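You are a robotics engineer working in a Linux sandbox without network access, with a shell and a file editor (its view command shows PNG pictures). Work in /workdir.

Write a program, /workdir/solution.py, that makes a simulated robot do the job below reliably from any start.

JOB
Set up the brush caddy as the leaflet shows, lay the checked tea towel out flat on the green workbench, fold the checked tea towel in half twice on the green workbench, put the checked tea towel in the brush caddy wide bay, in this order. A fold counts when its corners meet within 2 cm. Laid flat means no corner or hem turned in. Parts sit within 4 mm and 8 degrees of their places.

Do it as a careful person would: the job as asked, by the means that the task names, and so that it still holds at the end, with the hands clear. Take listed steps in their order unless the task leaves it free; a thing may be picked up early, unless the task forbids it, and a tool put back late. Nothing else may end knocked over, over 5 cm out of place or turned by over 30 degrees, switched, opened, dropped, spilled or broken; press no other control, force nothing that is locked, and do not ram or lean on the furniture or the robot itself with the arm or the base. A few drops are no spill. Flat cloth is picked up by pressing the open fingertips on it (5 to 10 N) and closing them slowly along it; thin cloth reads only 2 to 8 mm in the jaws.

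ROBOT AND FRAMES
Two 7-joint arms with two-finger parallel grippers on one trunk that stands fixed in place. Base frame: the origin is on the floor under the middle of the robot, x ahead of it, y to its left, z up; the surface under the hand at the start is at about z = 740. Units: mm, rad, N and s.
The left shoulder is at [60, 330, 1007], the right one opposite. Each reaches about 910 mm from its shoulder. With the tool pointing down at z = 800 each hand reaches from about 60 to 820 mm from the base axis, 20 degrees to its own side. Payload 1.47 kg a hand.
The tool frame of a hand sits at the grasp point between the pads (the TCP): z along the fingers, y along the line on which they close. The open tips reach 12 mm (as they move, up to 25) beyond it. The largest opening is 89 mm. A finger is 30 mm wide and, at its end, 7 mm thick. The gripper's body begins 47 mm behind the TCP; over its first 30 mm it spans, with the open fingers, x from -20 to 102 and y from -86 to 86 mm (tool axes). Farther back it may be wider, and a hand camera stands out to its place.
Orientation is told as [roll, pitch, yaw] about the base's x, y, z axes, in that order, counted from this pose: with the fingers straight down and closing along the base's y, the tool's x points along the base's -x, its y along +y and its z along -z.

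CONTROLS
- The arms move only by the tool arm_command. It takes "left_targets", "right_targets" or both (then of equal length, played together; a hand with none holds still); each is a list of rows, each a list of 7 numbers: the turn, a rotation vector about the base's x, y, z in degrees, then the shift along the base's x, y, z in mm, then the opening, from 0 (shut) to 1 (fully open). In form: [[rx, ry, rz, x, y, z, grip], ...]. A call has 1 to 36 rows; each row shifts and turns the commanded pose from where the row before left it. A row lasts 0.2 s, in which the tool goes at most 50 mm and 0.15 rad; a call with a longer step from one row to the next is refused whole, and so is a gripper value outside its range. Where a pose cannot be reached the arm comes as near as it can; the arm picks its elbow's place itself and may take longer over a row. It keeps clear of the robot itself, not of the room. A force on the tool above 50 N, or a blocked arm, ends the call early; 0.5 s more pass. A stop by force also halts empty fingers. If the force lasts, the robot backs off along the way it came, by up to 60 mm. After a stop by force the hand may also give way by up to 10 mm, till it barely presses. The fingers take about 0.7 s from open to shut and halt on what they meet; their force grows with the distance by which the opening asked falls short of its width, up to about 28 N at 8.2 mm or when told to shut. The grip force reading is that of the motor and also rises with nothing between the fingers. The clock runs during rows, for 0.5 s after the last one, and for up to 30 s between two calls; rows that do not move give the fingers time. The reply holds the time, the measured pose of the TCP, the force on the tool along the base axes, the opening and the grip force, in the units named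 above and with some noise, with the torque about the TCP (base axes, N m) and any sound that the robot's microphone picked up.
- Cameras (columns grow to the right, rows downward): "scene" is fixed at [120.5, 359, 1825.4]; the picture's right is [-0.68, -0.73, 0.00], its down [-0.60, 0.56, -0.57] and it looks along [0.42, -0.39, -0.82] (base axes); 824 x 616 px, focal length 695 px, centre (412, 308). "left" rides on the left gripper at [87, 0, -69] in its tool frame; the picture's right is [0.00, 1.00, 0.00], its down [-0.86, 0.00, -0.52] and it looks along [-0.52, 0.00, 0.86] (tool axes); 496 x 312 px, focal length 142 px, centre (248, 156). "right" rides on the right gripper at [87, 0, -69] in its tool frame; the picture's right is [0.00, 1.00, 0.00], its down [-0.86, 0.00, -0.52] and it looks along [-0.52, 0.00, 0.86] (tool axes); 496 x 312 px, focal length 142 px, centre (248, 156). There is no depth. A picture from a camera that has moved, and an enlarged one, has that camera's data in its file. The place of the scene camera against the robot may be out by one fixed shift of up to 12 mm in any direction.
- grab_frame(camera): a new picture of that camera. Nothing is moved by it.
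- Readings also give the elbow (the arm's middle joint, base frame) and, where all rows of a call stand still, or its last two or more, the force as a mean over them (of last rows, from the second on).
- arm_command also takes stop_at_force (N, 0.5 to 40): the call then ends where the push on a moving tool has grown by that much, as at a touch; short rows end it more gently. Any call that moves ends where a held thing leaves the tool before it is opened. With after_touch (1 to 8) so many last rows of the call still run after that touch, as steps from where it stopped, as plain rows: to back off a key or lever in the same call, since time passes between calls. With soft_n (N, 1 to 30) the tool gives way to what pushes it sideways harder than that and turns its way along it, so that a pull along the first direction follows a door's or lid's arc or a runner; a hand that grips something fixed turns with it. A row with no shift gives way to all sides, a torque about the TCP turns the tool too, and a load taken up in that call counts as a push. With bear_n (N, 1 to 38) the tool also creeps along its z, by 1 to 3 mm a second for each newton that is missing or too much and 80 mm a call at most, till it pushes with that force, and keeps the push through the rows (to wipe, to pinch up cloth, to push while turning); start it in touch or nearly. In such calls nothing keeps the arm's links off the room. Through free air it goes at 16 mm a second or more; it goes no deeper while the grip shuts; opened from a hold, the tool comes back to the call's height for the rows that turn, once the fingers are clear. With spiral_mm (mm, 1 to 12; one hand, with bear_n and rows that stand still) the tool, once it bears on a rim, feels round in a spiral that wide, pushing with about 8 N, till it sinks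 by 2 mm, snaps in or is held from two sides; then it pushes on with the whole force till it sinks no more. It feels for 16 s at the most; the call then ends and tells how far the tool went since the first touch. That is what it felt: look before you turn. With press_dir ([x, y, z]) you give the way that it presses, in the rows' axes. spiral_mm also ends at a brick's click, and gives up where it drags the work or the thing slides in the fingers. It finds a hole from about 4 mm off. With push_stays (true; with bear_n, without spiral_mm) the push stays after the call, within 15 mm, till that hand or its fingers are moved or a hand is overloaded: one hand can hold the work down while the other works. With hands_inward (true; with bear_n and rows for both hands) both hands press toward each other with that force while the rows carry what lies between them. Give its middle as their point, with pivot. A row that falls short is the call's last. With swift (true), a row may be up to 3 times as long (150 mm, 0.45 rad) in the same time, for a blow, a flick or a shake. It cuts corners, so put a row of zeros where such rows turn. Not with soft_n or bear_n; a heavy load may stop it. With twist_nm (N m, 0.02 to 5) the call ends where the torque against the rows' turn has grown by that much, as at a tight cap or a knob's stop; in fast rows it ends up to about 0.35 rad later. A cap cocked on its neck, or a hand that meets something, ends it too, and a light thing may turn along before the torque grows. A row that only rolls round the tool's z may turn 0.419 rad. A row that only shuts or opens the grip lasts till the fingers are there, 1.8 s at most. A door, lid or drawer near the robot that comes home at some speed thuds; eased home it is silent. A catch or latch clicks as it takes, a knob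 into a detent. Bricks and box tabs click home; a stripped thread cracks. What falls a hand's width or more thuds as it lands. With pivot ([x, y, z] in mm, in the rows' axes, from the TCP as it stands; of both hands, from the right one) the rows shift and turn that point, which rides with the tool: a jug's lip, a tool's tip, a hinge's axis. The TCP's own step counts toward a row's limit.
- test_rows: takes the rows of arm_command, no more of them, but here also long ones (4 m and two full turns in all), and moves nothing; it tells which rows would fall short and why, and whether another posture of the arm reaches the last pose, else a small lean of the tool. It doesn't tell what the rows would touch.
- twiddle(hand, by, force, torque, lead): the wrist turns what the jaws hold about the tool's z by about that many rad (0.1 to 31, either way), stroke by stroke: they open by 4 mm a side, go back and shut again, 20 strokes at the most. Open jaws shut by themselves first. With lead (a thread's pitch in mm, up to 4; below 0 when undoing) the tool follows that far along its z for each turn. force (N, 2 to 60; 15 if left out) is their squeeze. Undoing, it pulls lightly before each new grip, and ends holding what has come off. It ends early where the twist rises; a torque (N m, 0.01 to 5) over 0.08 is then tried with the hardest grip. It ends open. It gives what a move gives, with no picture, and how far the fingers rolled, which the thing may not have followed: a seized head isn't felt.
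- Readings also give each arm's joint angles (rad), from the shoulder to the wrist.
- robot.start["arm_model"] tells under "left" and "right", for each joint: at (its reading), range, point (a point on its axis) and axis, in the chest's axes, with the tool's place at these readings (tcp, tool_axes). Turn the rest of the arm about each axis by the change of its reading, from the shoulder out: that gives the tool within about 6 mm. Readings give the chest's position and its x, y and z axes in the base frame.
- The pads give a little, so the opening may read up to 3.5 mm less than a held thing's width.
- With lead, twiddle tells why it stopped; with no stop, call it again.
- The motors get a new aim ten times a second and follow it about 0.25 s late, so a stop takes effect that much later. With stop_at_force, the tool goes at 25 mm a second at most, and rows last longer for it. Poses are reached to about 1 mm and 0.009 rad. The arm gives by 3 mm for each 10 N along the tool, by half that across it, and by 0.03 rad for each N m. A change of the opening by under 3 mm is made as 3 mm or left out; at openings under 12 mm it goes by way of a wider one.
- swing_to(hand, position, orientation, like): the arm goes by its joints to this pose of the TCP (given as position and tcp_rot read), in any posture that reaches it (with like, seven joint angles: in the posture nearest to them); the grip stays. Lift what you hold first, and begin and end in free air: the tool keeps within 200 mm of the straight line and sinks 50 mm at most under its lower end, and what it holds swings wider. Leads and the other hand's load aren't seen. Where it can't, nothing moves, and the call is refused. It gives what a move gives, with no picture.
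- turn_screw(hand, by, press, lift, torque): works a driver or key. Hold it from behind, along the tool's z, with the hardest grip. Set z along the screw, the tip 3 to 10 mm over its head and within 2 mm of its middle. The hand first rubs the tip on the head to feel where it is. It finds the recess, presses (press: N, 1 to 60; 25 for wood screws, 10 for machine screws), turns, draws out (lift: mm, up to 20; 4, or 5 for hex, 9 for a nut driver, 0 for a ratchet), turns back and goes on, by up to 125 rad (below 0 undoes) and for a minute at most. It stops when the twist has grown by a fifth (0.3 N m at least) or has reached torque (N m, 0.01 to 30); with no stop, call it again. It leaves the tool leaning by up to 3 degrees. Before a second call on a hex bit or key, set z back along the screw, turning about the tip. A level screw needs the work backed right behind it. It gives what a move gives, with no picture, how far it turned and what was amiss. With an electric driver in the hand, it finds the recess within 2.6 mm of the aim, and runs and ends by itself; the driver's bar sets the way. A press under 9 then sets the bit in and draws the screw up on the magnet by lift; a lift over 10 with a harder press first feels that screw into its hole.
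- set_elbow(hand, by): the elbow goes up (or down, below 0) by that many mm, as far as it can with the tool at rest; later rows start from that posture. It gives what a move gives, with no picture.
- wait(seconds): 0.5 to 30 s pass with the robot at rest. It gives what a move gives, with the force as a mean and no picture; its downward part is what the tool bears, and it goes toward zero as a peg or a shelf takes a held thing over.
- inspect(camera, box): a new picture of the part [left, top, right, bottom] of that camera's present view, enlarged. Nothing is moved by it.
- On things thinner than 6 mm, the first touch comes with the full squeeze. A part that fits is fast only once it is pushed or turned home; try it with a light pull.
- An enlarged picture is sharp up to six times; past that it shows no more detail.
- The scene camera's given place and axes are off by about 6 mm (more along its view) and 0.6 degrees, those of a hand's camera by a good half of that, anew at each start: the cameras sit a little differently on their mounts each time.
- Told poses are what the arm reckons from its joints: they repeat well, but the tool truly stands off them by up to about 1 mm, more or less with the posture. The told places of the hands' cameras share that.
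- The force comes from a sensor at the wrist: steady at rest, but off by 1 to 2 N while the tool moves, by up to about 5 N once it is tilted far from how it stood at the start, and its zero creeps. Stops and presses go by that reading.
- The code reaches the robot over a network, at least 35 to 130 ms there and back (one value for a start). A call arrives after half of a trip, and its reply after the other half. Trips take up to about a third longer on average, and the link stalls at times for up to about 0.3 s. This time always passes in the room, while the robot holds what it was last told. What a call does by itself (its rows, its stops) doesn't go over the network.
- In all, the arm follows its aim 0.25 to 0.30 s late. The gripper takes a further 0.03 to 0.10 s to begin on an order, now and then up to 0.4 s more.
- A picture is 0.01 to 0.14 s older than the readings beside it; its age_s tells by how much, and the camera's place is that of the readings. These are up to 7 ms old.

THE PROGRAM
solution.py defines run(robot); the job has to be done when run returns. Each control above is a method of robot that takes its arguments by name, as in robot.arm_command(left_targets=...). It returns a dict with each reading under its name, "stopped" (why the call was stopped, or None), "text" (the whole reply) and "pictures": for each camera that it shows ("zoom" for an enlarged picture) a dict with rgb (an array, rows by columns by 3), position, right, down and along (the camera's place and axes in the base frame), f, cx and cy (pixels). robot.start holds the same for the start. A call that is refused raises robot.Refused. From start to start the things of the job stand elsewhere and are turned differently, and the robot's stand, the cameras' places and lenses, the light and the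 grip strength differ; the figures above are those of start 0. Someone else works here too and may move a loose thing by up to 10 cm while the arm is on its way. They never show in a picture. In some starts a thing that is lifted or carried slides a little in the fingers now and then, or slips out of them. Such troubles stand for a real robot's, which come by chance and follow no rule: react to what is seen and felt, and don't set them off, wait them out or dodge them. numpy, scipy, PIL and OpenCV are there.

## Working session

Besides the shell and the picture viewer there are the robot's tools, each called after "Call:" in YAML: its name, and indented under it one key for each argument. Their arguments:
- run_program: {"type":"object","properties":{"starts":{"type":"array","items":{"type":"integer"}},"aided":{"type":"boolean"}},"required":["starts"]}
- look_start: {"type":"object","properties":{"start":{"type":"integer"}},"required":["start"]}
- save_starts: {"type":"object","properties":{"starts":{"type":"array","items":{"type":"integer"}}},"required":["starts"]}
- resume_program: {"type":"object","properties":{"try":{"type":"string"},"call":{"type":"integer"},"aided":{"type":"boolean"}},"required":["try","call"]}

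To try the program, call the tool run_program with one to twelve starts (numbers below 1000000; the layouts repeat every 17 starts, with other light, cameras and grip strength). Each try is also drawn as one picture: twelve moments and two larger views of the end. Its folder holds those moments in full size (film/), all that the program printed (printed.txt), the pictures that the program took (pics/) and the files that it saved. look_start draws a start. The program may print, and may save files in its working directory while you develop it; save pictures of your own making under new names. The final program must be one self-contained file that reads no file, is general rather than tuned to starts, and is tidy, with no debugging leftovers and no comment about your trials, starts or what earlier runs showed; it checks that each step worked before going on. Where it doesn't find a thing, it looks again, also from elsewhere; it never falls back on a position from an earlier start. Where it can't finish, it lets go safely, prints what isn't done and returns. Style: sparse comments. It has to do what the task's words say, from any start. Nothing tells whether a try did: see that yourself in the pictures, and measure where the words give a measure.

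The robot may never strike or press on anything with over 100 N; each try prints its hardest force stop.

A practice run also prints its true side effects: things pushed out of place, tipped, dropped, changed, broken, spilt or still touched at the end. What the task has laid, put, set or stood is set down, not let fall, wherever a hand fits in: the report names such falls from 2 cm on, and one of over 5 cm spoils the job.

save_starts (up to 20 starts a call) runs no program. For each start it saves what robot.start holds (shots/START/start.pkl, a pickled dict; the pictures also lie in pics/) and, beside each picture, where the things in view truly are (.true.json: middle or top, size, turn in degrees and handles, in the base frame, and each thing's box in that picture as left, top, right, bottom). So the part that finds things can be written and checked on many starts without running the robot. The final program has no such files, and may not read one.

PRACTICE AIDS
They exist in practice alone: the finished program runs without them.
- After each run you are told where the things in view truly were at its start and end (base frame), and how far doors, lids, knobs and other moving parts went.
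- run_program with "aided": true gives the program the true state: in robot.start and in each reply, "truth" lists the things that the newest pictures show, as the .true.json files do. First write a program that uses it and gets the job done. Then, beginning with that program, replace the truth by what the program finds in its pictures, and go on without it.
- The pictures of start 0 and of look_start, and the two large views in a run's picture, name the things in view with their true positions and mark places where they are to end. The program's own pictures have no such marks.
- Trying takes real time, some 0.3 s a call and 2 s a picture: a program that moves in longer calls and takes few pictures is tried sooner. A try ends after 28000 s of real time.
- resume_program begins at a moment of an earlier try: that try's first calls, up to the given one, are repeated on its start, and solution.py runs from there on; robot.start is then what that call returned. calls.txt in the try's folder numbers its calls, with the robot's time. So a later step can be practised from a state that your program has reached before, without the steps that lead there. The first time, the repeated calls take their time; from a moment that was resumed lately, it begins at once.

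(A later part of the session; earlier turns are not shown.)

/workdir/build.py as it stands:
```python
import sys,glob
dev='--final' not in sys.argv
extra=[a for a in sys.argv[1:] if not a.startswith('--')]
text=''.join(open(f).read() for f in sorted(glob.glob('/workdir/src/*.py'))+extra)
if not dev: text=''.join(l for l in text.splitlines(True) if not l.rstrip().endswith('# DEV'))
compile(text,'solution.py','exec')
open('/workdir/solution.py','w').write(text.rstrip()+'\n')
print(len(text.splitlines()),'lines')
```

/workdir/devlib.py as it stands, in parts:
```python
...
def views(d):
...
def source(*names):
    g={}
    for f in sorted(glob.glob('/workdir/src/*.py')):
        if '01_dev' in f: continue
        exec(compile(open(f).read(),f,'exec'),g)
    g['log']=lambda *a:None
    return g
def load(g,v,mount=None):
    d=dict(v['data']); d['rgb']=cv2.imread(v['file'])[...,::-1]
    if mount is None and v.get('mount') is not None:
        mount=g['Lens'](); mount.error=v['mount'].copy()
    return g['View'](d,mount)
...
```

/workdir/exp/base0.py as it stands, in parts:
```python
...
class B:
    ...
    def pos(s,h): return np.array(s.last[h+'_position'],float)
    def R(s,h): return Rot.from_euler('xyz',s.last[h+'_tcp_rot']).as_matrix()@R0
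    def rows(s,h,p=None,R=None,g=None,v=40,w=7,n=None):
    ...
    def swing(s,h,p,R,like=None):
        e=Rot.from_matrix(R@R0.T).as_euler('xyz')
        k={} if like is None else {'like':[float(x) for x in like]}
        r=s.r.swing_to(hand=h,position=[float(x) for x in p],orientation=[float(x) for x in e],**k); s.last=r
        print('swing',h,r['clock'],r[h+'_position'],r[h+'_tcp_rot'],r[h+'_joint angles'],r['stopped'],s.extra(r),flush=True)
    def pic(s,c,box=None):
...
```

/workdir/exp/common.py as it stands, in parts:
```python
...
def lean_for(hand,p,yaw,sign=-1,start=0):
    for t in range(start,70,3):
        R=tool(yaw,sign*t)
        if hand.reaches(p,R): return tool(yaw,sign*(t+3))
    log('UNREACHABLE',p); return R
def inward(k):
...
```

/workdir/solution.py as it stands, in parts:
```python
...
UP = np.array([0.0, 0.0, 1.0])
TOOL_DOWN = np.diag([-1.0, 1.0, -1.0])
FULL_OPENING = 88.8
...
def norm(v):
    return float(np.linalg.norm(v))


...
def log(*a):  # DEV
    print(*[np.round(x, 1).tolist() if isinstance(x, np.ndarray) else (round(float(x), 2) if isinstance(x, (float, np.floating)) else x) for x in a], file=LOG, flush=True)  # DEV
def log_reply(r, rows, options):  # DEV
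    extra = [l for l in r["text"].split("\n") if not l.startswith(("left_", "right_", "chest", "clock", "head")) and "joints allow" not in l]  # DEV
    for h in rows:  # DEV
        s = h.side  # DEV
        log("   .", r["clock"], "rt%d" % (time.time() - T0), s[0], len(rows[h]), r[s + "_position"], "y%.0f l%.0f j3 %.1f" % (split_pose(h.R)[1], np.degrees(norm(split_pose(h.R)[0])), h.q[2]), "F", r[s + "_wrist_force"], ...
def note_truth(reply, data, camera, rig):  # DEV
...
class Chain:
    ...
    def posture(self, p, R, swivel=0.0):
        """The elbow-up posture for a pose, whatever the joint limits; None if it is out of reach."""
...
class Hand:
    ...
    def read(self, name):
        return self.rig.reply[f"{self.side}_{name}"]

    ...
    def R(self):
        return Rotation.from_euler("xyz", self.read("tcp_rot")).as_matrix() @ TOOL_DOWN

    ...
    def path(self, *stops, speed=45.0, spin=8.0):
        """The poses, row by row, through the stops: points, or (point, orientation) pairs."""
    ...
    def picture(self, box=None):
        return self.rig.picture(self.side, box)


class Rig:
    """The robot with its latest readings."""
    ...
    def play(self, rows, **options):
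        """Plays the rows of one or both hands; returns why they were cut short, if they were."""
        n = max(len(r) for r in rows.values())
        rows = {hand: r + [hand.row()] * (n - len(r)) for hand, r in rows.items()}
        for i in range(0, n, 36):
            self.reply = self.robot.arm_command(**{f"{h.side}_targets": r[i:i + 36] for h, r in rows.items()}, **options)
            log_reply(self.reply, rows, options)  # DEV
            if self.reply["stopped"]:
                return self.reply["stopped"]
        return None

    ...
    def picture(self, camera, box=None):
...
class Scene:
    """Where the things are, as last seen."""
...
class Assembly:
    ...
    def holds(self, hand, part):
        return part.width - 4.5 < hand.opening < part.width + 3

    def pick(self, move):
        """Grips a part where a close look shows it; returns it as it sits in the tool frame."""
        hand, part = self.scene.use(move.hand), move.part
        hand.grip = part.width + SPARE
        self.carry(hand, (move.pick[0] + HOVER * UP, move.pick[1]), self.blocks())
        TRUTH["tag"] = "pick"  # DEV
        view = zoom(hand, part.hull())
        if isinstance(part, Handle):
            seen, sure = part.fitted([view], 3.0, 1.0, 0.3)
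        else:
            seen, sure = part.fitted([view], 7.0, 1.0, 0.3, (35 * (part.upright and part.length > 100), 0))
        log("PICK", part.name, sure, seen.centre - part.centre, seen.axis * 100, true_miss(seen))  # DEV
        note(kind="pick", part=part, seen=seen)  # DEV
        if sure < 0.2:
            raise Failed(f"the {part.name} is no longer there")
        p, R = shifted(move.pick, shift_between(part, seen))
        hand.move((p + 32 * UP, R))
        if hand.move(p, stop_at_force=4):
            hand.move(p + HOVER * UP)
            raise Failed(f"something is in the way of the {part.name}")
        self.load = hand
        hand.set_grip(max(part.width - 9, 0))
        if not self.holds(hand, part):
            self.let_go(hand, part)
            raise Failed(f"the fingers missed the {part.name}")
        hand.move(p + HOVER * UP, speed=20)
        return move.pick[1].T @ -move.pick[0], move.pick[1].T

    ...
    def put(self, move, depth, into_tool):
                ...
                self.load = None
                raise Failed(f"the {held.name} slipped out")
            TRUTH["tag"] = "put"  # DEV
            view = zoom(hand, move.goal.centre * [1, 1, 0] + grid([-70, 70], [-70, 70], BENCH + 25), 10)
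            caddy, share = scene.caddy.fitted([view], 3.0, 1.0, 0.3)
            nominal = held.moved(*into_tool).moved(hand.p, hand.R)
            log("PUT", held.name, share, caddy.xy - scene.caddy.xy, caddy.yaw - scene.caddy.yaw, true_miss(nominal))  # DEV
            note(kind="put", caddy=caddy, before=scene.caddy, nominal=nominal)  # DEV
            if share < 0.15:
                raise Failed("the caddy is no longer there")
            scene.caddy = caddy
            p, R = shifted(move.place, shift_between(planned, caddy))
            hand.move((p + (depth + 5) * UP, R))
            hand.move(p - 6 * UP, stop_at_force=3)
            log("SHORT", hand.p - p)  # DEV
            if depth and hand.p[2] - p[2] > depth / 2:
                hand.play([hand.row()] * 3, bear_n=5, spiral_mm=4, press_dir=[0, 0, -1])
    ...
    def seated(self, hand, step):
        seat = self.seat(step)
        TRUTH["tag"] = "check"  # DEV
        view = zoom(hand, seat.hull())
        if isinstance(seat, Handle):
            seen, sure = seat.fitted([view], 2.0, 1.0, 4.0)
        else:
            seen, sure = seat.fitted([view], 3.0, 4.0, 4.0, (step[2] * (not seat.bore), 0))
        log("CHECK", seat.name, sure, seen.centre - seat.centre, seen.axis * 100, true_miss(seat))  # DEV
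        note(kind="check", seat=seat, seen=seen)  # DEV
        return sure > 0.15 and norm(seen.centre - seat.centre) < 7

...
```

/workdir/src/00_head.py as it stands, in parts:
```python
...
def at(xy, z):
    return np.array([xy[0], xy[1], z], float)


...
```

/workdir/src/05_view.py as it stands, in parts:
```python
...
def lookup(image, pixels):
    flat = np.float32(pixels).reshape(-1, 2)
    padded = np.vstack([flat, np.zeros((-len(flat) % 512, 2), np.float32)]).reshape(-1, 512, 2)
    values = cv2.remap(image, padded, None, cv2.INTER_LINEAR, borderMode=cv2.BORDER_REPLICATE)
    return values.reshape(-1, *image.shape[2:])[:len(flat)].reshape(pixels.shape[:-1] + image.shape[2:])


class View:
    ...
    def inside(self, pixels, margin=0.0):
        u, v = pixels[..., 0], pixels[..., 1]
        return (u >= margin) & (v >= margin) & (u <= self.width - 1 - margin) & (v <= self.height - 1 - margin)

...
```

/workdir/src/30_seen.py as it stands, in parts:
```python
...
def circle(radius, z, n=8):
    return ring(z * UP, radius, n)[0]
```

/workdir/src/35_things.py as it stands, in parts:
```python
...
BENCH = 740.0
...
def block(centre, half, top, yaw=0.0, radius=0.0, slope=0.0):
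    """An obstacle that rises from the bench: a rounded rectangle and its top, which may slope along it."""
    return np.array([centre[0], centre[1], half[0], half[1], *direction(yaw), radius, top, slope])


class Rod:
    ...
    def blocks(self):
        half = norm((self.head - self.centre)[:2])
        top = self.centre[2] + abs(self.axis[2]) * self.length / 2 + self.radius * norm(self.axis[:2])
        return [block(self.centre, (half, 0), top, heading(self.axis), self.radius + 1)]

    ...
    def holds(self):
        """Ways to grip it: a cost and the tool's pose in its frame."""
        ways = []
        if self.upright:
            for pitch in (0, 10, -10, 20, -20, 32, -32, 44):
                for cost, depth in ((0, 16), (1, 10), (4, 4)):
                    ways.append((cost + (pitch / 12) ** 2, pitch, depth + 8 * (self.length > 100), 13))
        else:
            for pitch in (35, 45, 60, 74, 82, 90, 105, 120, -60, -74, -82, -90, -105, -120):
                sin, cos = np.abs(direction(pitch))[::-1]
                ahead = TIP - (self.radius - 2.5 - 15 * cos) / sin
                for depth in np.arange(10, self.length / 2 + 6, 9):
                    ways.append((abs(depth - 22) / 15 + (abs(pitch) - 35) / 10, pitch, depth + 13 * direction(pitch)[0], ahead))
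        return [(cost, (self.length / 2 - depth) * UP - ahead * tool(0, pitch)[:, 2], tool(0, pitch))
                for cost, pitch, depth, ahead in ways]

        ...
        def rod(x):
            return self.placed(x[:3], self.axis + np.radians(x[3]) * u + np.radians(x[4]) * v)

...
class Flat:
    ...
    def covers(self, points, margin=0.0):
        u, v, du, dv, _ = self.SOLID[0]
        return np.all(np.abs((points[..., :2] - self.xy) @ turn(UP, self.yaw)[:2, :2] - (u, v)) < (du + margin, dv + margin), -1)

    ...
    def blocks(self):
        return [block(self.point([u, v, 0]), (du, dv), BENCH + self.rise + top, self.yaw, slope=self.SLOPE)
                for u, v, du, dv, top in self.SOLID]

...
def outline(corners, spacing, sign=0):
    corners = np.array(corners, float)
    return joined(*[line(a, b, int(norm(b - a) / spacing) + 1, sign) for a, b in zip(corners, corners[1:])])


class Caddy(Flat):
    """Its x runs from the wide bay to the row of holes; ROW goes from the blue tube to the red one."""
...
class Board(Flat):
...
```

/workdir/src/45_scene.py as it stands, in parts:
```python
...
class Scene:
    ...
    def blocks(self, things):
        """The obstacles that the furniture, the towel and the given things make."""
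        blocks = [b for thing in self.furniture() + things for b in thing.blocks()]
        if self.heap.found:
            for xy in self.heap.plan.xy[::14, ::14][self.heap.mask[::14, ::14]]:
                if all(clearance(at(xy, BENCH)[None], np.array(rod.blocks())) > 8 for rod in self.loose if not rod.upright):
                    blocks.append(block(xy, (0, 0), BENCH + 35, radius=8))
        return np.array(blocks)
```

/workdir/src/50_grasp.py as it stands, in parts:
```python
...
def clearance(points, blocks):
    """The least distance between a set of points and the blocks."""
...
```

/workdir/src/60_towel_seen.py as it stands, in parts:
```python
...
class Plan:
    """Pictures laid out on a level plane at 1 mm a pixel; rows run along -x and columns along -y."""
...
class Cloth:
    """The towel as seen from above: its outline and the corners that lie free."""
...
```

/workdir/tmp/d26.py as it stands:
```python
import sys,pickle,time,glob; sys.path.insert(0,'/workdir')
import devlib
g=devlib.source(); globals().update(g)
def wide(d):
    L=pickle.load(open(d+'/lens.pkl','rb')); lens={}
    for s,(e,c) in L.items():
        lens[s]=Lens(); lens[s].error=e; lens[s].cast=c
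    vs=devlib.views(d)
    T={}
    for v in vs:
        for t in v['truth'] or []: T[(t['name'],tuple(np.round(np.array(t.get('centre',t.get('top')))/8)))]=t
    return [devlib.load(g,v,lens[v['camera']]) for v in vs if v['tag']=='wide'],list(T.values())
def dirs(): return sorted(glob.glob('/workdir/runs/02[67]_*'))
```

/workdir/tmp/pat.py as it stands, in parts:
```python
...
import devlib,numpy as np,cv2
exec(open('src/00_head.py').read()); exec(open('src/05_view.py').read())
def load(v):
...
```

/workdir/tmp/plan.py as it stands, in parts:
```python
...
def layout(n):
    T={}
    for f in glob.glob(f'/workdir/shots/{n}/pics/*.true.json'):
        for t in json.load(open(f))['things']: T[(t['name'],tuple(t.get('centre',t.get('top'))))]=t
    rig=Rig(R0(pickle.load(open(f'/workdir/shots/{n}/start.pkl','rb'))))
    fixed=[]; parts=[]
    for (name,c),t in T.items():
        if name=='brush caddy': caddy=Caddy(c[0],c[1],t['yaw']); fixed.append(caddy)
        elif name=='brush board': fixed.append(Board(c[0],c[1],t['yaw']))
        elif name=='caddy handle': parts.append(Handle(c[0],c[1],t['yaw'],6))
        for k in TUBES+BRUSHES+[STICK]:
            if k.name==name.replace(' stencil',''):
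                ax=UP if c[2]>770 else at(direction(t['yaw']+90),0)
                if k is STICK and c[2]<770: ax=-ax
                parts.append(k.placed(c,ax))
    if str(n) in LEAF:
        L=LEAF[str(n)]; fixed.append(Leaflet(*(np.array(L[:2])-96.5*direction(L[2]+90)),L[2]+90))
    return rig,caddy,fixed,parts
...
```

```bash
cd /workdir; python3 - <<'EOF'
p='src/05_view.py'; s=open(p).read()
s=s.replace("np.zeros((-len(flat) % 512, 2), np.float32)","np.zeros((512 - len(flat) % 512, 2), np.float32)")
open(p,'w').write(s)
EOF
cat > exp/a1.py <<'EOF'
def run(robot):
    rig=Rig(robot); S=Scene(rig); A=Assembly(S)
    try: A.run()
    except Exception as e:
        import traceback
        print("FAILED",repr(e)); log("FAILED",repr(e)); log(traceback.format_exc())
    rig.picture('scene')
EOF
cat > mock.py <<'EOF'
"""Replays the survey pictures of a run on a kinematic robot, to catch exceptions."""
import sys,os,pickle,re; sys.path.insert(0,'/workdir')
import devlib,numpy as np,cv2
from scipy.spatial.transform import Rotation
d=os.path.abspath(sys.argv[1]); n=int(d.split('start')[-1])%17
os.makedirs('/workdir/tmp/mock',exist_ok=True); os.chdir('/workdir/tmp/mock')
for f in os.listdir('.'): os.remove(f)
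src=open('/workdir/solution.py').read()
if 'loose' in sys.argv:
    src=src.replace('if sure < 0.2:','if False:').replace('if share < 0.15:','if False:').replace('return sure > 0.15 and','return True or').replace('return part.width - 4.5 <','return True or 0 <')
g={}; exec(compile(src,'solution.py','exec'),g)
class Robot:
    class Refused(Exception): pass
    def __init__(s):
        s.start=pickle.load(open(f'/workdir/shots/{n}/start.pkl','rb')); s.r=dict(s.start); s.V=devlib.views(d); s.k=0
        s.ch={h:g['Chain'](s.start,h) for h in('left','right')}
    def out(s,**k):
        s.r['text']=''; s.r['stopped']=None; return dict(s.r,**k)
    def set(s,h,p,R):
        q=s.ch[h].posture(p,R)
        if q is None: print('UNREACHABLE',h,p.round()); return False
        s.r[h+'_joint angles']=q; s.r[h+'_position']=p; s.r[h+'_tcp_rot']=Rotation.from_matrix(R@g['TOOL_DOWN']).as_euler('xyz'); return True
    def arm_command(s,**k):
        for h in('left','right'):
            rows=k.get(h+'_targets')
            if not rows: continue
            assert 1<=len(rows)<=36
            p=np.array(s.r[h+'_position'],float); R=Rotation.from_euler('xyz',s.r[h+'_tcp_rot']).as_matrix()@g['TOOL_DOWN']
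            for r in rows:
                m=3 if k.get('swift') else 1
                assert np.linalg.norm(r[3:6])<=50*m and np.radians(np.linalg.norm(r[:3]))<=0.15*m and 0<=r[6]<=1,r
                p=p+r[3:6]; R=Rotation.from_rotvec(np.radians(r[:3])).as_matrix()@R
            s.set(h,p,R); s.r[h+'_opening']=max(rows[-1][6]*88.8,2)
        s.r['clock']+=0.2*len(rows or k['left_targets'])+0.5
        return s.out()
    def swing_to(s,hand,position,orientation,like): s.set(hand,np.array(position),Rotation.from_euler('xyz',orientation).as_matrix()@g['TOOL_DOWN']); return s.out()
    def set_elbow(s,**k): return s.out()
    def wait(s,**k): return s.out()
    def pic(s,name):
        v=s.V[min(s.k,len(s.V)-1)]; s.k+=1
        return s.out(pictures={name:dict(v['data'],rgb=cv2.imread(v['file'])[...,::-1])},truth=v['truth'])
    def grab_frame(s,camera): return s.pic(camera)
    def inspect(s,camera,box): return s.pic('zoom')
g['run'](Robot())
EOF
python3 build.py exp/a1.py; time python3 mock.py runs/027_start0 loose; grep -v '^   \.' tmp/mock/log.txt | cut -c1-200
```

```text
1717 lines
FAILED Failed('no paste stick is in sight and in reach')
FIND Caddy 0.59 0.31 [372.8, -59.3] 267.17
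CAL right [373.1, -60.2, 266.9, 0.6] [1.1, -1.8, -3.1] [0.0, 1.4, 1.7] 0.98
CAL left [373.9, -59.1, 267.0, 0.7] [-4.1, 2.3, 0.0] [2.1, -1.5, 3.9] 0.95
FIND Board 0.38 0.65 [579.3, -48.4] -88.97
FIND Leaflet 0.57 0.22 [675.8, -175.4] 1.56
PART blue tube 0.4 [695.2, 74.3, 753.6] [100.0, -1.6, 1.4] miss [0.2, 2.3, 1.0] tilt 90 yaw -91.0
PART yellow tube 0.66 [539.1, -24.8, 783.4] [-0.1, 0.6, 100.0] miss [0.1, 1.2, 0.5] tilt 0 yaw -89.0
PART yellow tube 0.19 [538.7, -1.7, 757.0] [-1.6, 100.0, 0.9] miss [-0.3, 24.3, -22.0] tilt 0 yaw -89.0
PART red tube 0.57 [538.1, 25.2, 783.0] [0.2, 0.1, 100.0] miss [0.1, 1.2, 0.5] tilt 0 yaw -89.0
PART blue brush 0.36 [592.6, 26.7, 809.4] [-0.4, -0.6, 100.0] miss [0.6, 1.7, 0.0] tilt 0 yaw -89.0
PART yellow brush 0.46 [592.1, 76.3, 809.7] [-1.7, 0.3, 100.0] miss [1.1, 1.3, 0.0] tilt 0 yaw -89.0
PART red brush 0.41 [592.9, -23.9, 809.5] [0.5, 0.5, 100.0] miss [-0.1, 1.1, 0.0] tilt 0 yaw -89.0
PART paste stick 0.42 [574.4, -130.2, 786.0] [-0.9, 0.5, 100.0] miss [1.4, 0.8, 0.0] tilt 0 yaw -131.0
PART paste stick 0.4 [550.3, -77.5, 786.1] [-1.0, -0.4, 100.0] miss [1.3, 0.5, 0.0] tilt 0 yaw -89.0
PART paste stick 0.39 [554.9, -241.7, 753.8] [6.0, -99.8, 2.0] miss [-0.1, 0.3, 0.5] tilt 90 yaw -175.0
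FIND Handle 0.35 0.46 [629.6, -99.8] 90.67
MOVE blue tube left 12.45 14
CARRY 910.0 17.1
PICK blue tube 0.0 [0.0, 0.0, 0.0] [100.0, -1.6, 0.0] miss [0.2, 2.3, 1.0] tilt 90 yaw -91.0
CARRY 950.0 21.81
PUT blue tube 0.58 [0.2, 0.1] 0.05 miss [-385.0, -203.9, 58.2] tilt 90 yaw -91.0
SHORT [0.0, 0.0, -6.0]
CHECK blue tube 0.0 [-2.7, 3.1, 1.0] [-2.2, -2.1, 100.0] miss [-384.7, -203.8, 32.3] tilt 90 yaw -91.0
MOVE yellow tube right 6.3 14
CARRY 910.0 20.54
PICK yellow tube 0.0 [0.0, 0.0, 0.0] [0.0, 0.0, 100.0] miss [0.1, 1.2, 0.5] tilt 0 yaw -89.0
CARRY 890.0 19.03
PUT yellow tube 0.45 [-1.0, 4.4] -0.23 miss [-168.8, -108.9, 29.3] tilt 0 yaw -89.0
SHORT [0.0, 0.0, -6.0]
CHECK yellow tube 0.01 [-3.4, 2.7, 1.8] [-0.8, -0.3, 100.0] miss [-170.1, -104.4, 3.4] tilt 0 yaw -89.0
MOVE red tube right 1.69 14
CARRY 830.0 17.72
PICK red tube 0.0 [0.0, 0.0, 0.0] [0.0, 0.0, 100.0] miss [0.1, 1.2, 0.5] tilt 0 yaw -89.0
CARRY 870.0 15.1
PUT red tube 0.46 [0.1, 0.0] -0.03 miss [-109.2, -157.7, 29.4] tilt 0 yaw -89.0
SHORT [0.0, 0.0, -6.0]
CHECK red tube 0.0 [4.1, 2.3, -2.9] [2.2, -1.2, 100.0] miss [-109.2, -157.7, 3.5] tilt 0 yaw -89.0
MOVE blue brush left 0.81 61
CARRY 830.0 14.71
PICK blue brush 0.0 [0.0, 0.0, 0.0] [0.0, 0.0, 100.0] miss [0.6, 1.7, 0.0] tilt 0 yaw -89.0
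CARRY 970.0 27.01
PUT blue brush 0.58 [1.0, -4.5] 0.26 miss [-283.0, -152.1, 90.0] tilt 0 yaw -89.0
SHORT [0.0, 0.0, -6.0]
CHECK blue brush 0.0 [-3.3, 0.1, 0.2] [2.4, -0.4, 100.0] miss [-281.7, -156.8, 17.1] tilt 0 yaw -89.0
MOVE yellow brush left 0.77 61
CARRY 950.0 33.43
PICK yellow brush 0.0 [0.0, 0.0, 0.0] [0.0, 0.0, 100.0] miss [1.1, 1.3, 0.0] tilt 0 yaw -89.0
CARRY 970.0 26.93
PUT yellow brush 0.58 [-0.0, 0.0] 0.01 miss [-220.8, -209.9, 90.1] tilt 0 yaw -89.0
SHORT [0.0, 0.0, -6.0]
CHECK yellow brush 0.0 [4.2, -2.6, -1.7] [-3.1, -1.0, 99.9] miss [-220.8, -209.9, 17.1] tilt 0 yaw -89.0
MOVE red brush right 0.83 61
CARRY 830.0 14.71
PICK red brush 0.0 [0.0, 0.0, 0.0] [0.0, 0.0, 100.0] miss [-0.1, 1.1, 0.0] tilt 0 yaw -89.0
CARRY 970.0 23.0
PUT red brush 0.47 [-1.3, 4.3] -0.14 miss [-162.9, -112.9, 90.1] tilt 0 yaw -89.0
SHORT [0.0, 0.0, -6.0]
CHECK red brush 0.0 [-6.7, -2.4, -1.0] [5.9, 1.7, 99.8] miss [-164.4, -108.7, 17.3] tilt 0 yaw -89.0
MOVE paste stick left 1.36 20
CARRY 830.0 22.23
PICK paste stick 0.0 [0.0, 0.0, 0.0] [0.0, 0.0, 100.0] miss [1.3, 0.5, 0.0] tilt 0 yaw -89.0
CARRY 990.0 17.71
PUT paste stick 0.58 [1.3, -4.3] 0.14 miss [-242.8, -98.2, 35.3] tilt 0 yaw -89.0
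SHORT [0.0, 0.0, -6.0]
CHECK paste stick 0.0 [0.6, 0.2, -0.0] [-6.8, -3.3, 99.7] miss [-247.2, 61.3, 38.3] tilt 90 yaw -175.0
MOVE paste stick right 1.54 20
CARRY 830.0 22.23
PICK paste stick 0.0 [0.0, 0.0, 0.0] [0.0, 0.0, 100.0] miss [1.4, 0.8, 0.0] tilt 0 yaw -131.0
CARRY 990.0 19.33
PUT paste stick 0.47 [-1.6, 4.3] -0.05 miss [-187.3, 58.2, 70.3] tilt 90 yaw -175.0
SHORT [0.0, 0.0, -6.0]
CHECK paste stick 0.0 [-0.2, 1.9, -1.2] [1.7, 2.2, 100.0] miss [-189.0, 62.5, 38.5] tilt 90 yaw -175.0
FAILED Failed('no paste stick is in sight and in reach')
Traceback (most recent call last):
  File "solution.py", line 1713, in run
    try: A.run()
         ~~~~~^^
  File "solution.py", line 1389, in run
    self.do(step)
    ~~~~~~~^^^^^^
  File "solution.py", line 1374, in do
    raise Failed(f"no {step[0].name} is in sight and in reach")
Failed: no paste stick is in sight and in reach

real	0m25.894s
user	0m25.919s
sys	0m0.395s
```

```bash
cd /workdir; cat > tmp/h1.py <<'EOF'
import sys; sys.path.insert(0,'/workdir/tmp')
from d26 import *
d='/workdir/runs/027_start0'
vs=[v for v in devlib.views(d) if v['tag']=='wide']
V=[devlib.load(g,v) for v in vs]
plan=Plan(V[4:8],(420,-500),(680,-150),750)
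B=Board(579,-50,-89); c=Cloth(plan,~B.covers(plan.xy,12)&~Caddy(373,-60,-93).covers(plan.xy,12))
im=np.uint8(plan.rgb[...,::-1]).copy()
for p in c.outline[::3]: cv2.circle(im,tuple(int(a) for a in (plan.origin-p)[::-1]),0,(0,0,255),1)
cv2.imwrite('/workdir/tmp/m.png',cv2.resize(im,None,fx=2.5,fy=2.5,interpolation=cv2.INTER_CUBIC))
EOF
python3 tmp/h1.py
```

```text
(no output)
```

View /workdir/tmp/m.png

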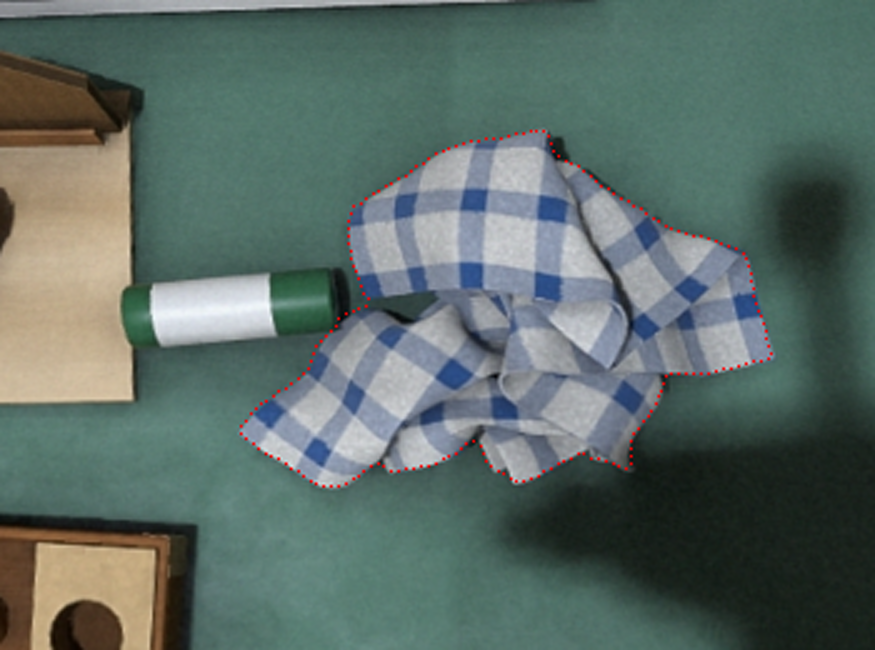

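```bash
cd /workdir; python3 - <<'EOF'
p='src/45_scene.py'; s=open(p).read()
s=s.replace('''            for xy in self.heap.plan.xy[::14, ::14][self.heap.mask[::14, ::14]]:
                if all(clearance(at(xy, BENCH)[None], np.array(rod.blocks())) > 8 for rod in self.loose if not rod.upright):
                    blocks.append(block(xy, (0, 0), BENCH + 35, radius=8))
''','''            inside = ndimage.distance_transform_edt(self.heap.mask)[::12, ::12]
            for xy, depth in zip(self.heap.plan.xy[::12, ::12][inside > 4], inside[inside > 4]):
                if all(clearance(at(xy, BENCH)[None], np.array(rod.blocks())) > 8 for rod in self.loose if not rod.upright):
                    blocks.append(block(xy, (0, 0), BENCH + min(depth, 35), radius=4))
''')
open(p,'w').write(s)
p='src/35_things.py'; s=open(p).read()
s=s.replace("np.arange(10, self.length / 2 + 6, 9)","np.arange(10, 43 if self.bore else 66, 9)")
open(p,'w').write(s)
EOF
python3 build.py exp/a1.py; time python3 mock.py runs/027_start0 loose; grep -E '^MOVE|FAIL' tmp/mock/log.txt | cut -c1-200
```

```text
1718 lines
MOVE blue tube left 12.45 14
MOVE yellow tube right 6.3 14
MOVE red tube right 1.69 14
MOVE blue brush left 0.81 61
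MOVE yellow brush left 0.77 61
MOVE red brush right 0.83 61
MOVE paste stick left 1.36 20
MOVE paste stick right 1.54 20
MOVE paste stick right 6.59 20
MOVE handle right 10.94 33
real	0m24.303s
user	0m23.885s
sys	0m0.706s
```

Call:
run_program:
  starts: [3,0,5,13]
  aided: true

```text
start 3: the program ran to its end; ended at 379 s after 224 calls; force stops 0; side effects: none; picture: runs/028_start3/film.png
truly, at the start (base frame, mm): brush caddy middle [335.0, -114.0, 760.0], turned -89.0 degrees; caddy handle middle [578.0, -140.0, 791.0], turned -93.0 degrees; red tube middle [496.0, -10.0, 783.0], turned -93.0 degrees; red stencil brush middle [548.0, -62.0, 811.0], turned -93.0 degrees; paste stick middle [597.0, 36.0, 787.0], turned 62.0 degrees; yellow tube middle [494.0, -60.0, 783.0], turned -93.0 degrees; yellow stencil brush middle [552.0, 38.0, 811.0], turned -93.0 degrees; paste stick middle [533.0, -120.0, 787.0], turned 26.0 degrees; blue tube middle [533.0, -229.0, 783.0], turned 145.0 degrees; blue stencil brush middle [550.0, -12.0, 811.0], turned -93.0 degrees; paste stick middle [473.0, -302.0, 781.0], turned 68.0 degrees; checked tea towel middle [395.0, -482.0, 762.0], its own corners [[369.0, -366.0, 741.0], [351.0, -477.0, 741.0], [389.0, -580.0, 741.0], [406.0, -409.0, 747.0]], 18% lying open; green workbench top [598.0, -348.0, 740.0], turned -90.0 degrees; brush caddy wide bay top [334.0, -59.0, 748.0], turned -89.0 degrees; brush board middle [533.0, -86.0, 758.0], turned -93.0 degrees; small yellow t-shirt middle [469.0, 387.0, 772.0], its own corners (two of the hem, then the upper outer ends) [[378.0, 357.0, 746.0], [465.0, 349.0, 742.0], [543.0, 316.0, 743.0], [437.0, 482.0, 741.0]], the middle of its top edge [558.0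, 433.0, 747.0], 23% lying open
truly, at the end (base frame, mm): brush caddy middle [337.0, -112.0, 760.0], turned -89.0 degrees; caddy handle middle [339.0, -158.0, 793.0], turned -179.0 degrees; red tube middle [399.0, -187.0, 785.0], turned 116.0 degrees; red stencil brush middle [399.0, -186.0, 827.0], turned -78.0 degrees; paste stick middle [280.0, -237.0, 789.0], turned 2.0 degrees; yellow tube middle [339.0, -188.0, 785.0], turned -12.0 degrees; yellow stencil brush middle [339.0, -187.0, 827.0], turned -123.0 degrees; paste stick middle [339.0, -238.0, 789.0], turned -95.0 degrees; blue tube middle [279.0, -189.0, 785.0], turned 160.0 degrees; blue stencil brush middle [280.0, -190.0, 827.0], turned -108.0 degrees; paste stick middle [400.0, -235.0, 789.0], turned -7.0 degrees; checked tea towel middle [395.0, -482.0, 762.0], its own corners [[369.0, -366.0, 741.0], [351.0, -477.0, 741.0], [389.0, -580.0, 741.0], [406.0, -409.0, 747.0]], 18% lying open; brush caddy wide bay top [336.0, -57.0, 748.0], turned -89.0 degrees; brush board middle [529.0, -89.0, 758.0], turned -90.0 degrees; small yellow t-shirt middle [469.0, 387.0, 772.0], its own corners (two of the hem, then the upper outer ends) [[378.0, 357.0, 746.0], [465.0, 349.0, 742.0], [543.0, 316.0, 743.0], [437.0, 482.0, 741.0]], the middle of its top edge [558.0, 433.0, 747.0], 23% lying open; caddy leaflet middle [761.0, -262.0, 873.0], turned -80.0 degrees

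start 0: the program ran to its end; ended at 78 s after 47 calls; force stops 1, the hardest at 56 N; side effects: cad brush yellow is still touched; picture: runs/028_start0/film.png
truly, at the start (base frame, mm): brush caddy middle [373.0, -60.0, 760.0], turned -93.0 degrees; caddy handle middle [628.0, -101.0, 791.0], turned -89.0 degrees; red tube middle [538.0, 24.0, 783.0], turned -89.0 degrees; red stencil brush middle [593.0, -25.0, 811.0], turned -89.0 degrees; paste stick middle [549.0, -78.0, 787.0], turned -89.0 degrees; yellow tube middle [539.0, -26.0, 783.0], turned -89.0 degrees; yellow stencil brush middle [591.0, 75.0, 811.0], turned -89.0 degrees; paste stick middle [573.0, -131.0, 787.0], turned -131.0 degrees; blue tube middle [695.0, 72.0, 754.0], turned -91.0 degrees; blue stencil brush middle [592.0, 25.0, 811.0], turned -89.0 degrees; paste stick middle [555.0, -242.0, 752.0], turned -175.0 degrees; checked tea towel middle [547.0, -355.0, 762.0], its own corners [[506.0, -242.0, 741.0], [490.0, -346.0, 741.0], [536.0, -460.0, 741.0], [560.0, -295.0, 748.0]], 20% lying open; green workbench top [648.0, -298.0, 740.0], turned -90.0 degrees; brush caddy wide bay top [376.0, -5.0, 748.0], turned -93.0 degrees; brush board middle [579.0, -50.0, 758.0], turned -89.0 degrees; small yellow t-shirt middle [519.0, 437.0, 772.0], its own corners (two of the hem, then the upper outer ends) [[428.0, 407.0, 746.0], [515.0, 399.0, 742.0], [593.0, 366.0, 743.0], [487.0, 532.0, 741.0]], the middle of its top edge [608.0, 483.0, 747.0], 23% lying open
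truly, at the end (base frame, mm): brush caddy middle [373.0, -60.0, 760.0], turned -93.0 degrees; caddy handle middle [628.0, -101.0, 791.0], turned -89.0 degrees; red tube middle [538.0, 24.0, 783.0], turned -89.0 degrees; red stencil brush middle [593.0, -25.0, 811.0], turned -89.0 degrees; paste stick middle [549.0, -78.0, 787.0], turned -89.0 degrees; yellow tube middle [539.0, -26.0, 783.0], turned -89.0 degrees; yellow stencil brush middle [593.0, 75.0, 811.0], turned -89.0 degrees; paste stick middle [573.0, -131.0, 787.0], turned -131.0 degrees; blue tube middle [695.0, 72.0, 754.0], turned -91.0 degrees; blue stencil brush middle [592.0, 25.0, 811.0], turned -89.0 degrees; paste stick middle [555.0, -242.0, 752.0], turned -175.0 degrees; checked tea towel middle [547.0, -355.0, 762.0], its own corners [[506.0, -242.0, 741.0], [490.0, -346.0, 741.0], [536.0, -460.0, 741.0], [560.0, -295.0, 748.0]], 20% lying open; green workbench top [648.0, -298.0, 740.0], turned -90.0 degrees; brush caddy wide bay top [376.0, -5.0, 748.0], turned -93.0 degrees; brush board middle [579.0, -50.0, 758.0], turned -89.0 degrees; caddy leaflet middle [770.0, -174.0, 873.0], turned -88.0 degrees
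FAILED Failed('something is in the way of the blue tube')

start 5: the program ran to its end; ended at 301 s after 208 calls; force stops 0; side effects: none; picture: runs/028_start5/film.png
truly, at the start (base frame, mm): brush caddy middle [374.0, -221.0, 760.0], turned -86.0 degrees; caddy handle middle [631.0, -273.0, 791.0], turned -89.0 degrees; red tube middle [646.0, -4.0, 754.0], turned 152.0 degrees; red stencil brush middle [596.0, -197.0, 811.0], turned -89.0 degrees; paste stick middle [552.0, -250.0, 787.0], turned -89.0 degrees; yellow tube middle [542.0, -197.0, 783.0], turned -89.0 degrees; yellow stencil brush middle [595.0, -97.0, 811.0], turned -89.0 degrees; paste stick middle [598.0, -298.0, 787.0], turned 150.0 degrees; blue tube middle [541.0, -97.0, 783.0], turned -89.0 degrees; blue stencil brush middle [595.0, -147.0, 811.0], turned -89.0 degrees; paste stick middle [576.0, -416.0, 781.0], turned 14.0 degrees; checked tea towel middle [465.0, -587.0, 763.0], its own corners [[423.0, -468.0, 741.0], [415.0, -575.0, 741.0], [473.0, -690.0, 741.0], [453.0, -535.0, 774.0]], 19% lying open; green workbench top [648.0, -448.0, 740.0], turned -90.0 degrees; brush caddy wide bay top [371.0, -167.0, 748.0], turned -86.0 degrees; brush board middle [582.0, -222.0, 758.0], turned -89.0 degrees; caddy leaflet middle [825.0, -377.0, 873.0], turned -98.0 degrees
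truly, at the end (base frame, mm): brush caddy middle [373.0, -221.0, 760.0], turned -86.0 degrees; caddy handle middle [630.0, -273.0, 791.0], turned -89.0 degrees; red tube middle [438.0, -293.0, 785.0], turned -12.0 degrees; red stencil brush middle [436.0, -293.0, 827.0], turned -105.0 degrees; paste stick middle [320.0, -349.0, 789.0], turned -163.0 degrees; yellow tube middle [378.0, -297.0, 785.0], turned 120.0 degrees; yellow stencil brush middle [378.0, -296.0, 827.0], turned -119.0 degrees; paste stick middle [598.0, -298.0, 787.0], turned 151.0 degrees; blue tube middle [317.0, -300.0, 785.0], turned 136.0 degrees; blue stencil brush middle [316.0, -301.0, 827.0], turned -103.0 degrees; paste stick middle [381.0, -345.0, 789.0], turned -61.0 degrees; checked tea towel middle [465.0, -587.0, 763.0], its own corners [[423.0, -468.0, 741.0], [415.0, -575.0, 741.0], [473.0, -690.0, 741.0], [453.0, -535.0, 774.0]], 19% lying open; green workbench top [648.0, -448.0, 740.0], turned -90.0 degrees; brush caddy wide bay top [369.0, -166.0, 748.0], turned -86.0 degrees; brush board middle [582.0, -222.0, 758.0], turned -89.0 degrees; caddy leaflet middle [825.0, -377.0, 873.0], turned -98.0 degrees
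FAILED Failed('the paste stick is no longer there')

start 13: the program ran to its end; ended at 366 s after 224 calls; force stops 0; side effects: none; picture: runs/028_start13/film.png
truly, at the start (base frame, mm): brush caddy middle [430.0, -126.0, 760.0], turned 87.0 degrees; caddy handle middle [681.0, -160.0, 791.0], turned -90.0 degrees; red tube middle [593.0, -33.0, 783.0], turned -90.0 degrees; red stencil brush middle [647.0, -83.0, 811.0], turned -90.0 degrees; paste stick middle [576.0, -111.0, 787.0], turned -172.0 degrees; yellow tube middle [647.0, -231.0, 783.0], turned -91.0 degrees; yellow stencil brush middle [647.0, 17.0, 811.0], turned -90.0 degrees; paste stick middle [581.0, -224.0, 787.0], turned 119.0 degrees; blue tube middle [593.0, 17.0, 783.0], turned -90.0 degrees; blue stencil brush middle [647.0, -33.0, 811.0], turned -90.0 degrees; paste stick middle [603.0, -383.0, 781.0], turned 27.0 degrees; checked tea towel middle [566.0, -444.0, 762.0], its own corners [[559.0, -327.0, 741.0], [524.0, -436.0, 741.0], [550.0, -545.0, 741.0], [552.0, -392.0, 774.0]], 18% lying open; green workbench top [698.0, -348.0, 740.0], turned -90.0 degrees; brush caddy wide bay top [427.0, -181.0, 748.0], turned 87.0 degrees; brush board middle [633.0, -108.0, 758.0], turned -90.0 degrees; small yellow t-shirt middle [569.0, 387.0, 772.0], its own corners (two of the hem, then the upper outer ends) [[478.0, 357.0, 746.0], [565.0, 349.0, 742.0], [643.0, 316.0, 743.0], [537.0, 482.0, 741.0]], the middle of its top edge [658.0, 433.0, 747.0], 23% lying open
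truly, at the end (base frame, mm): brush caddy middle [420.0, -124.0, 760.0], turned 86.0 degrees; caddy handle middle [424.0, -78.0, 793.0], turned 177.0 degrees; red tube middle [365.0, -44.0, 785.0], turned 135.0 degrees; red stencil brush middle [364.0, -44.0, 827.0], turned -60.0 degrees; paste stick middle [368.0, 6.0, 789.0], turned -112.0 degrees; yellow tube middle [424.0, -48.0, 785.0], turned -63.0 degrees; yellow stencil brush middle [422.0, -49.0, 827.0], turned -107.0 degrees; paste stick middle [487.0, -2.0, 789.0], turned 178.0 degrees; blue tube middle [484.0, -51.0, 785.0], turned -77.0 degrees; blue stencil brush middle [484.0, -51.0, 827.0], turned -75.0 degrees; paste stick middle [426.0, 3.0, 789.0], turned 115.0 degrees; checked tea towel middle [566.0, -444.0, 762.0], its own corners [[559.0, -327.0, 741.0], [524.0, -436.0, 741.0], [550.0, -545.0, 741.0], [552.0, -392.0, 774.0]], 18% lying open; green workbench top [698.0, -348.0, 740.0], turned -90.0 degrees; brush caddy wide bay top [416.0, -178.0, 748.0], turned 86.0 degrees; brush board middle [632.0, -109.0, 758.0], turned -90.0 degrees; small yellow t-shirt middle [569.0, 387.0, 772.0], its own corners (two of the hem, then the upper outer ends) [[478.0, 357.0, 746.0], [565.0, 349.0, 742.0], [643.0, 316.0, 743.0], [537.0, 482.0, 741.0]], the middle of its top edge [658.0, 433.0, 747.0], 23% lying open
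```

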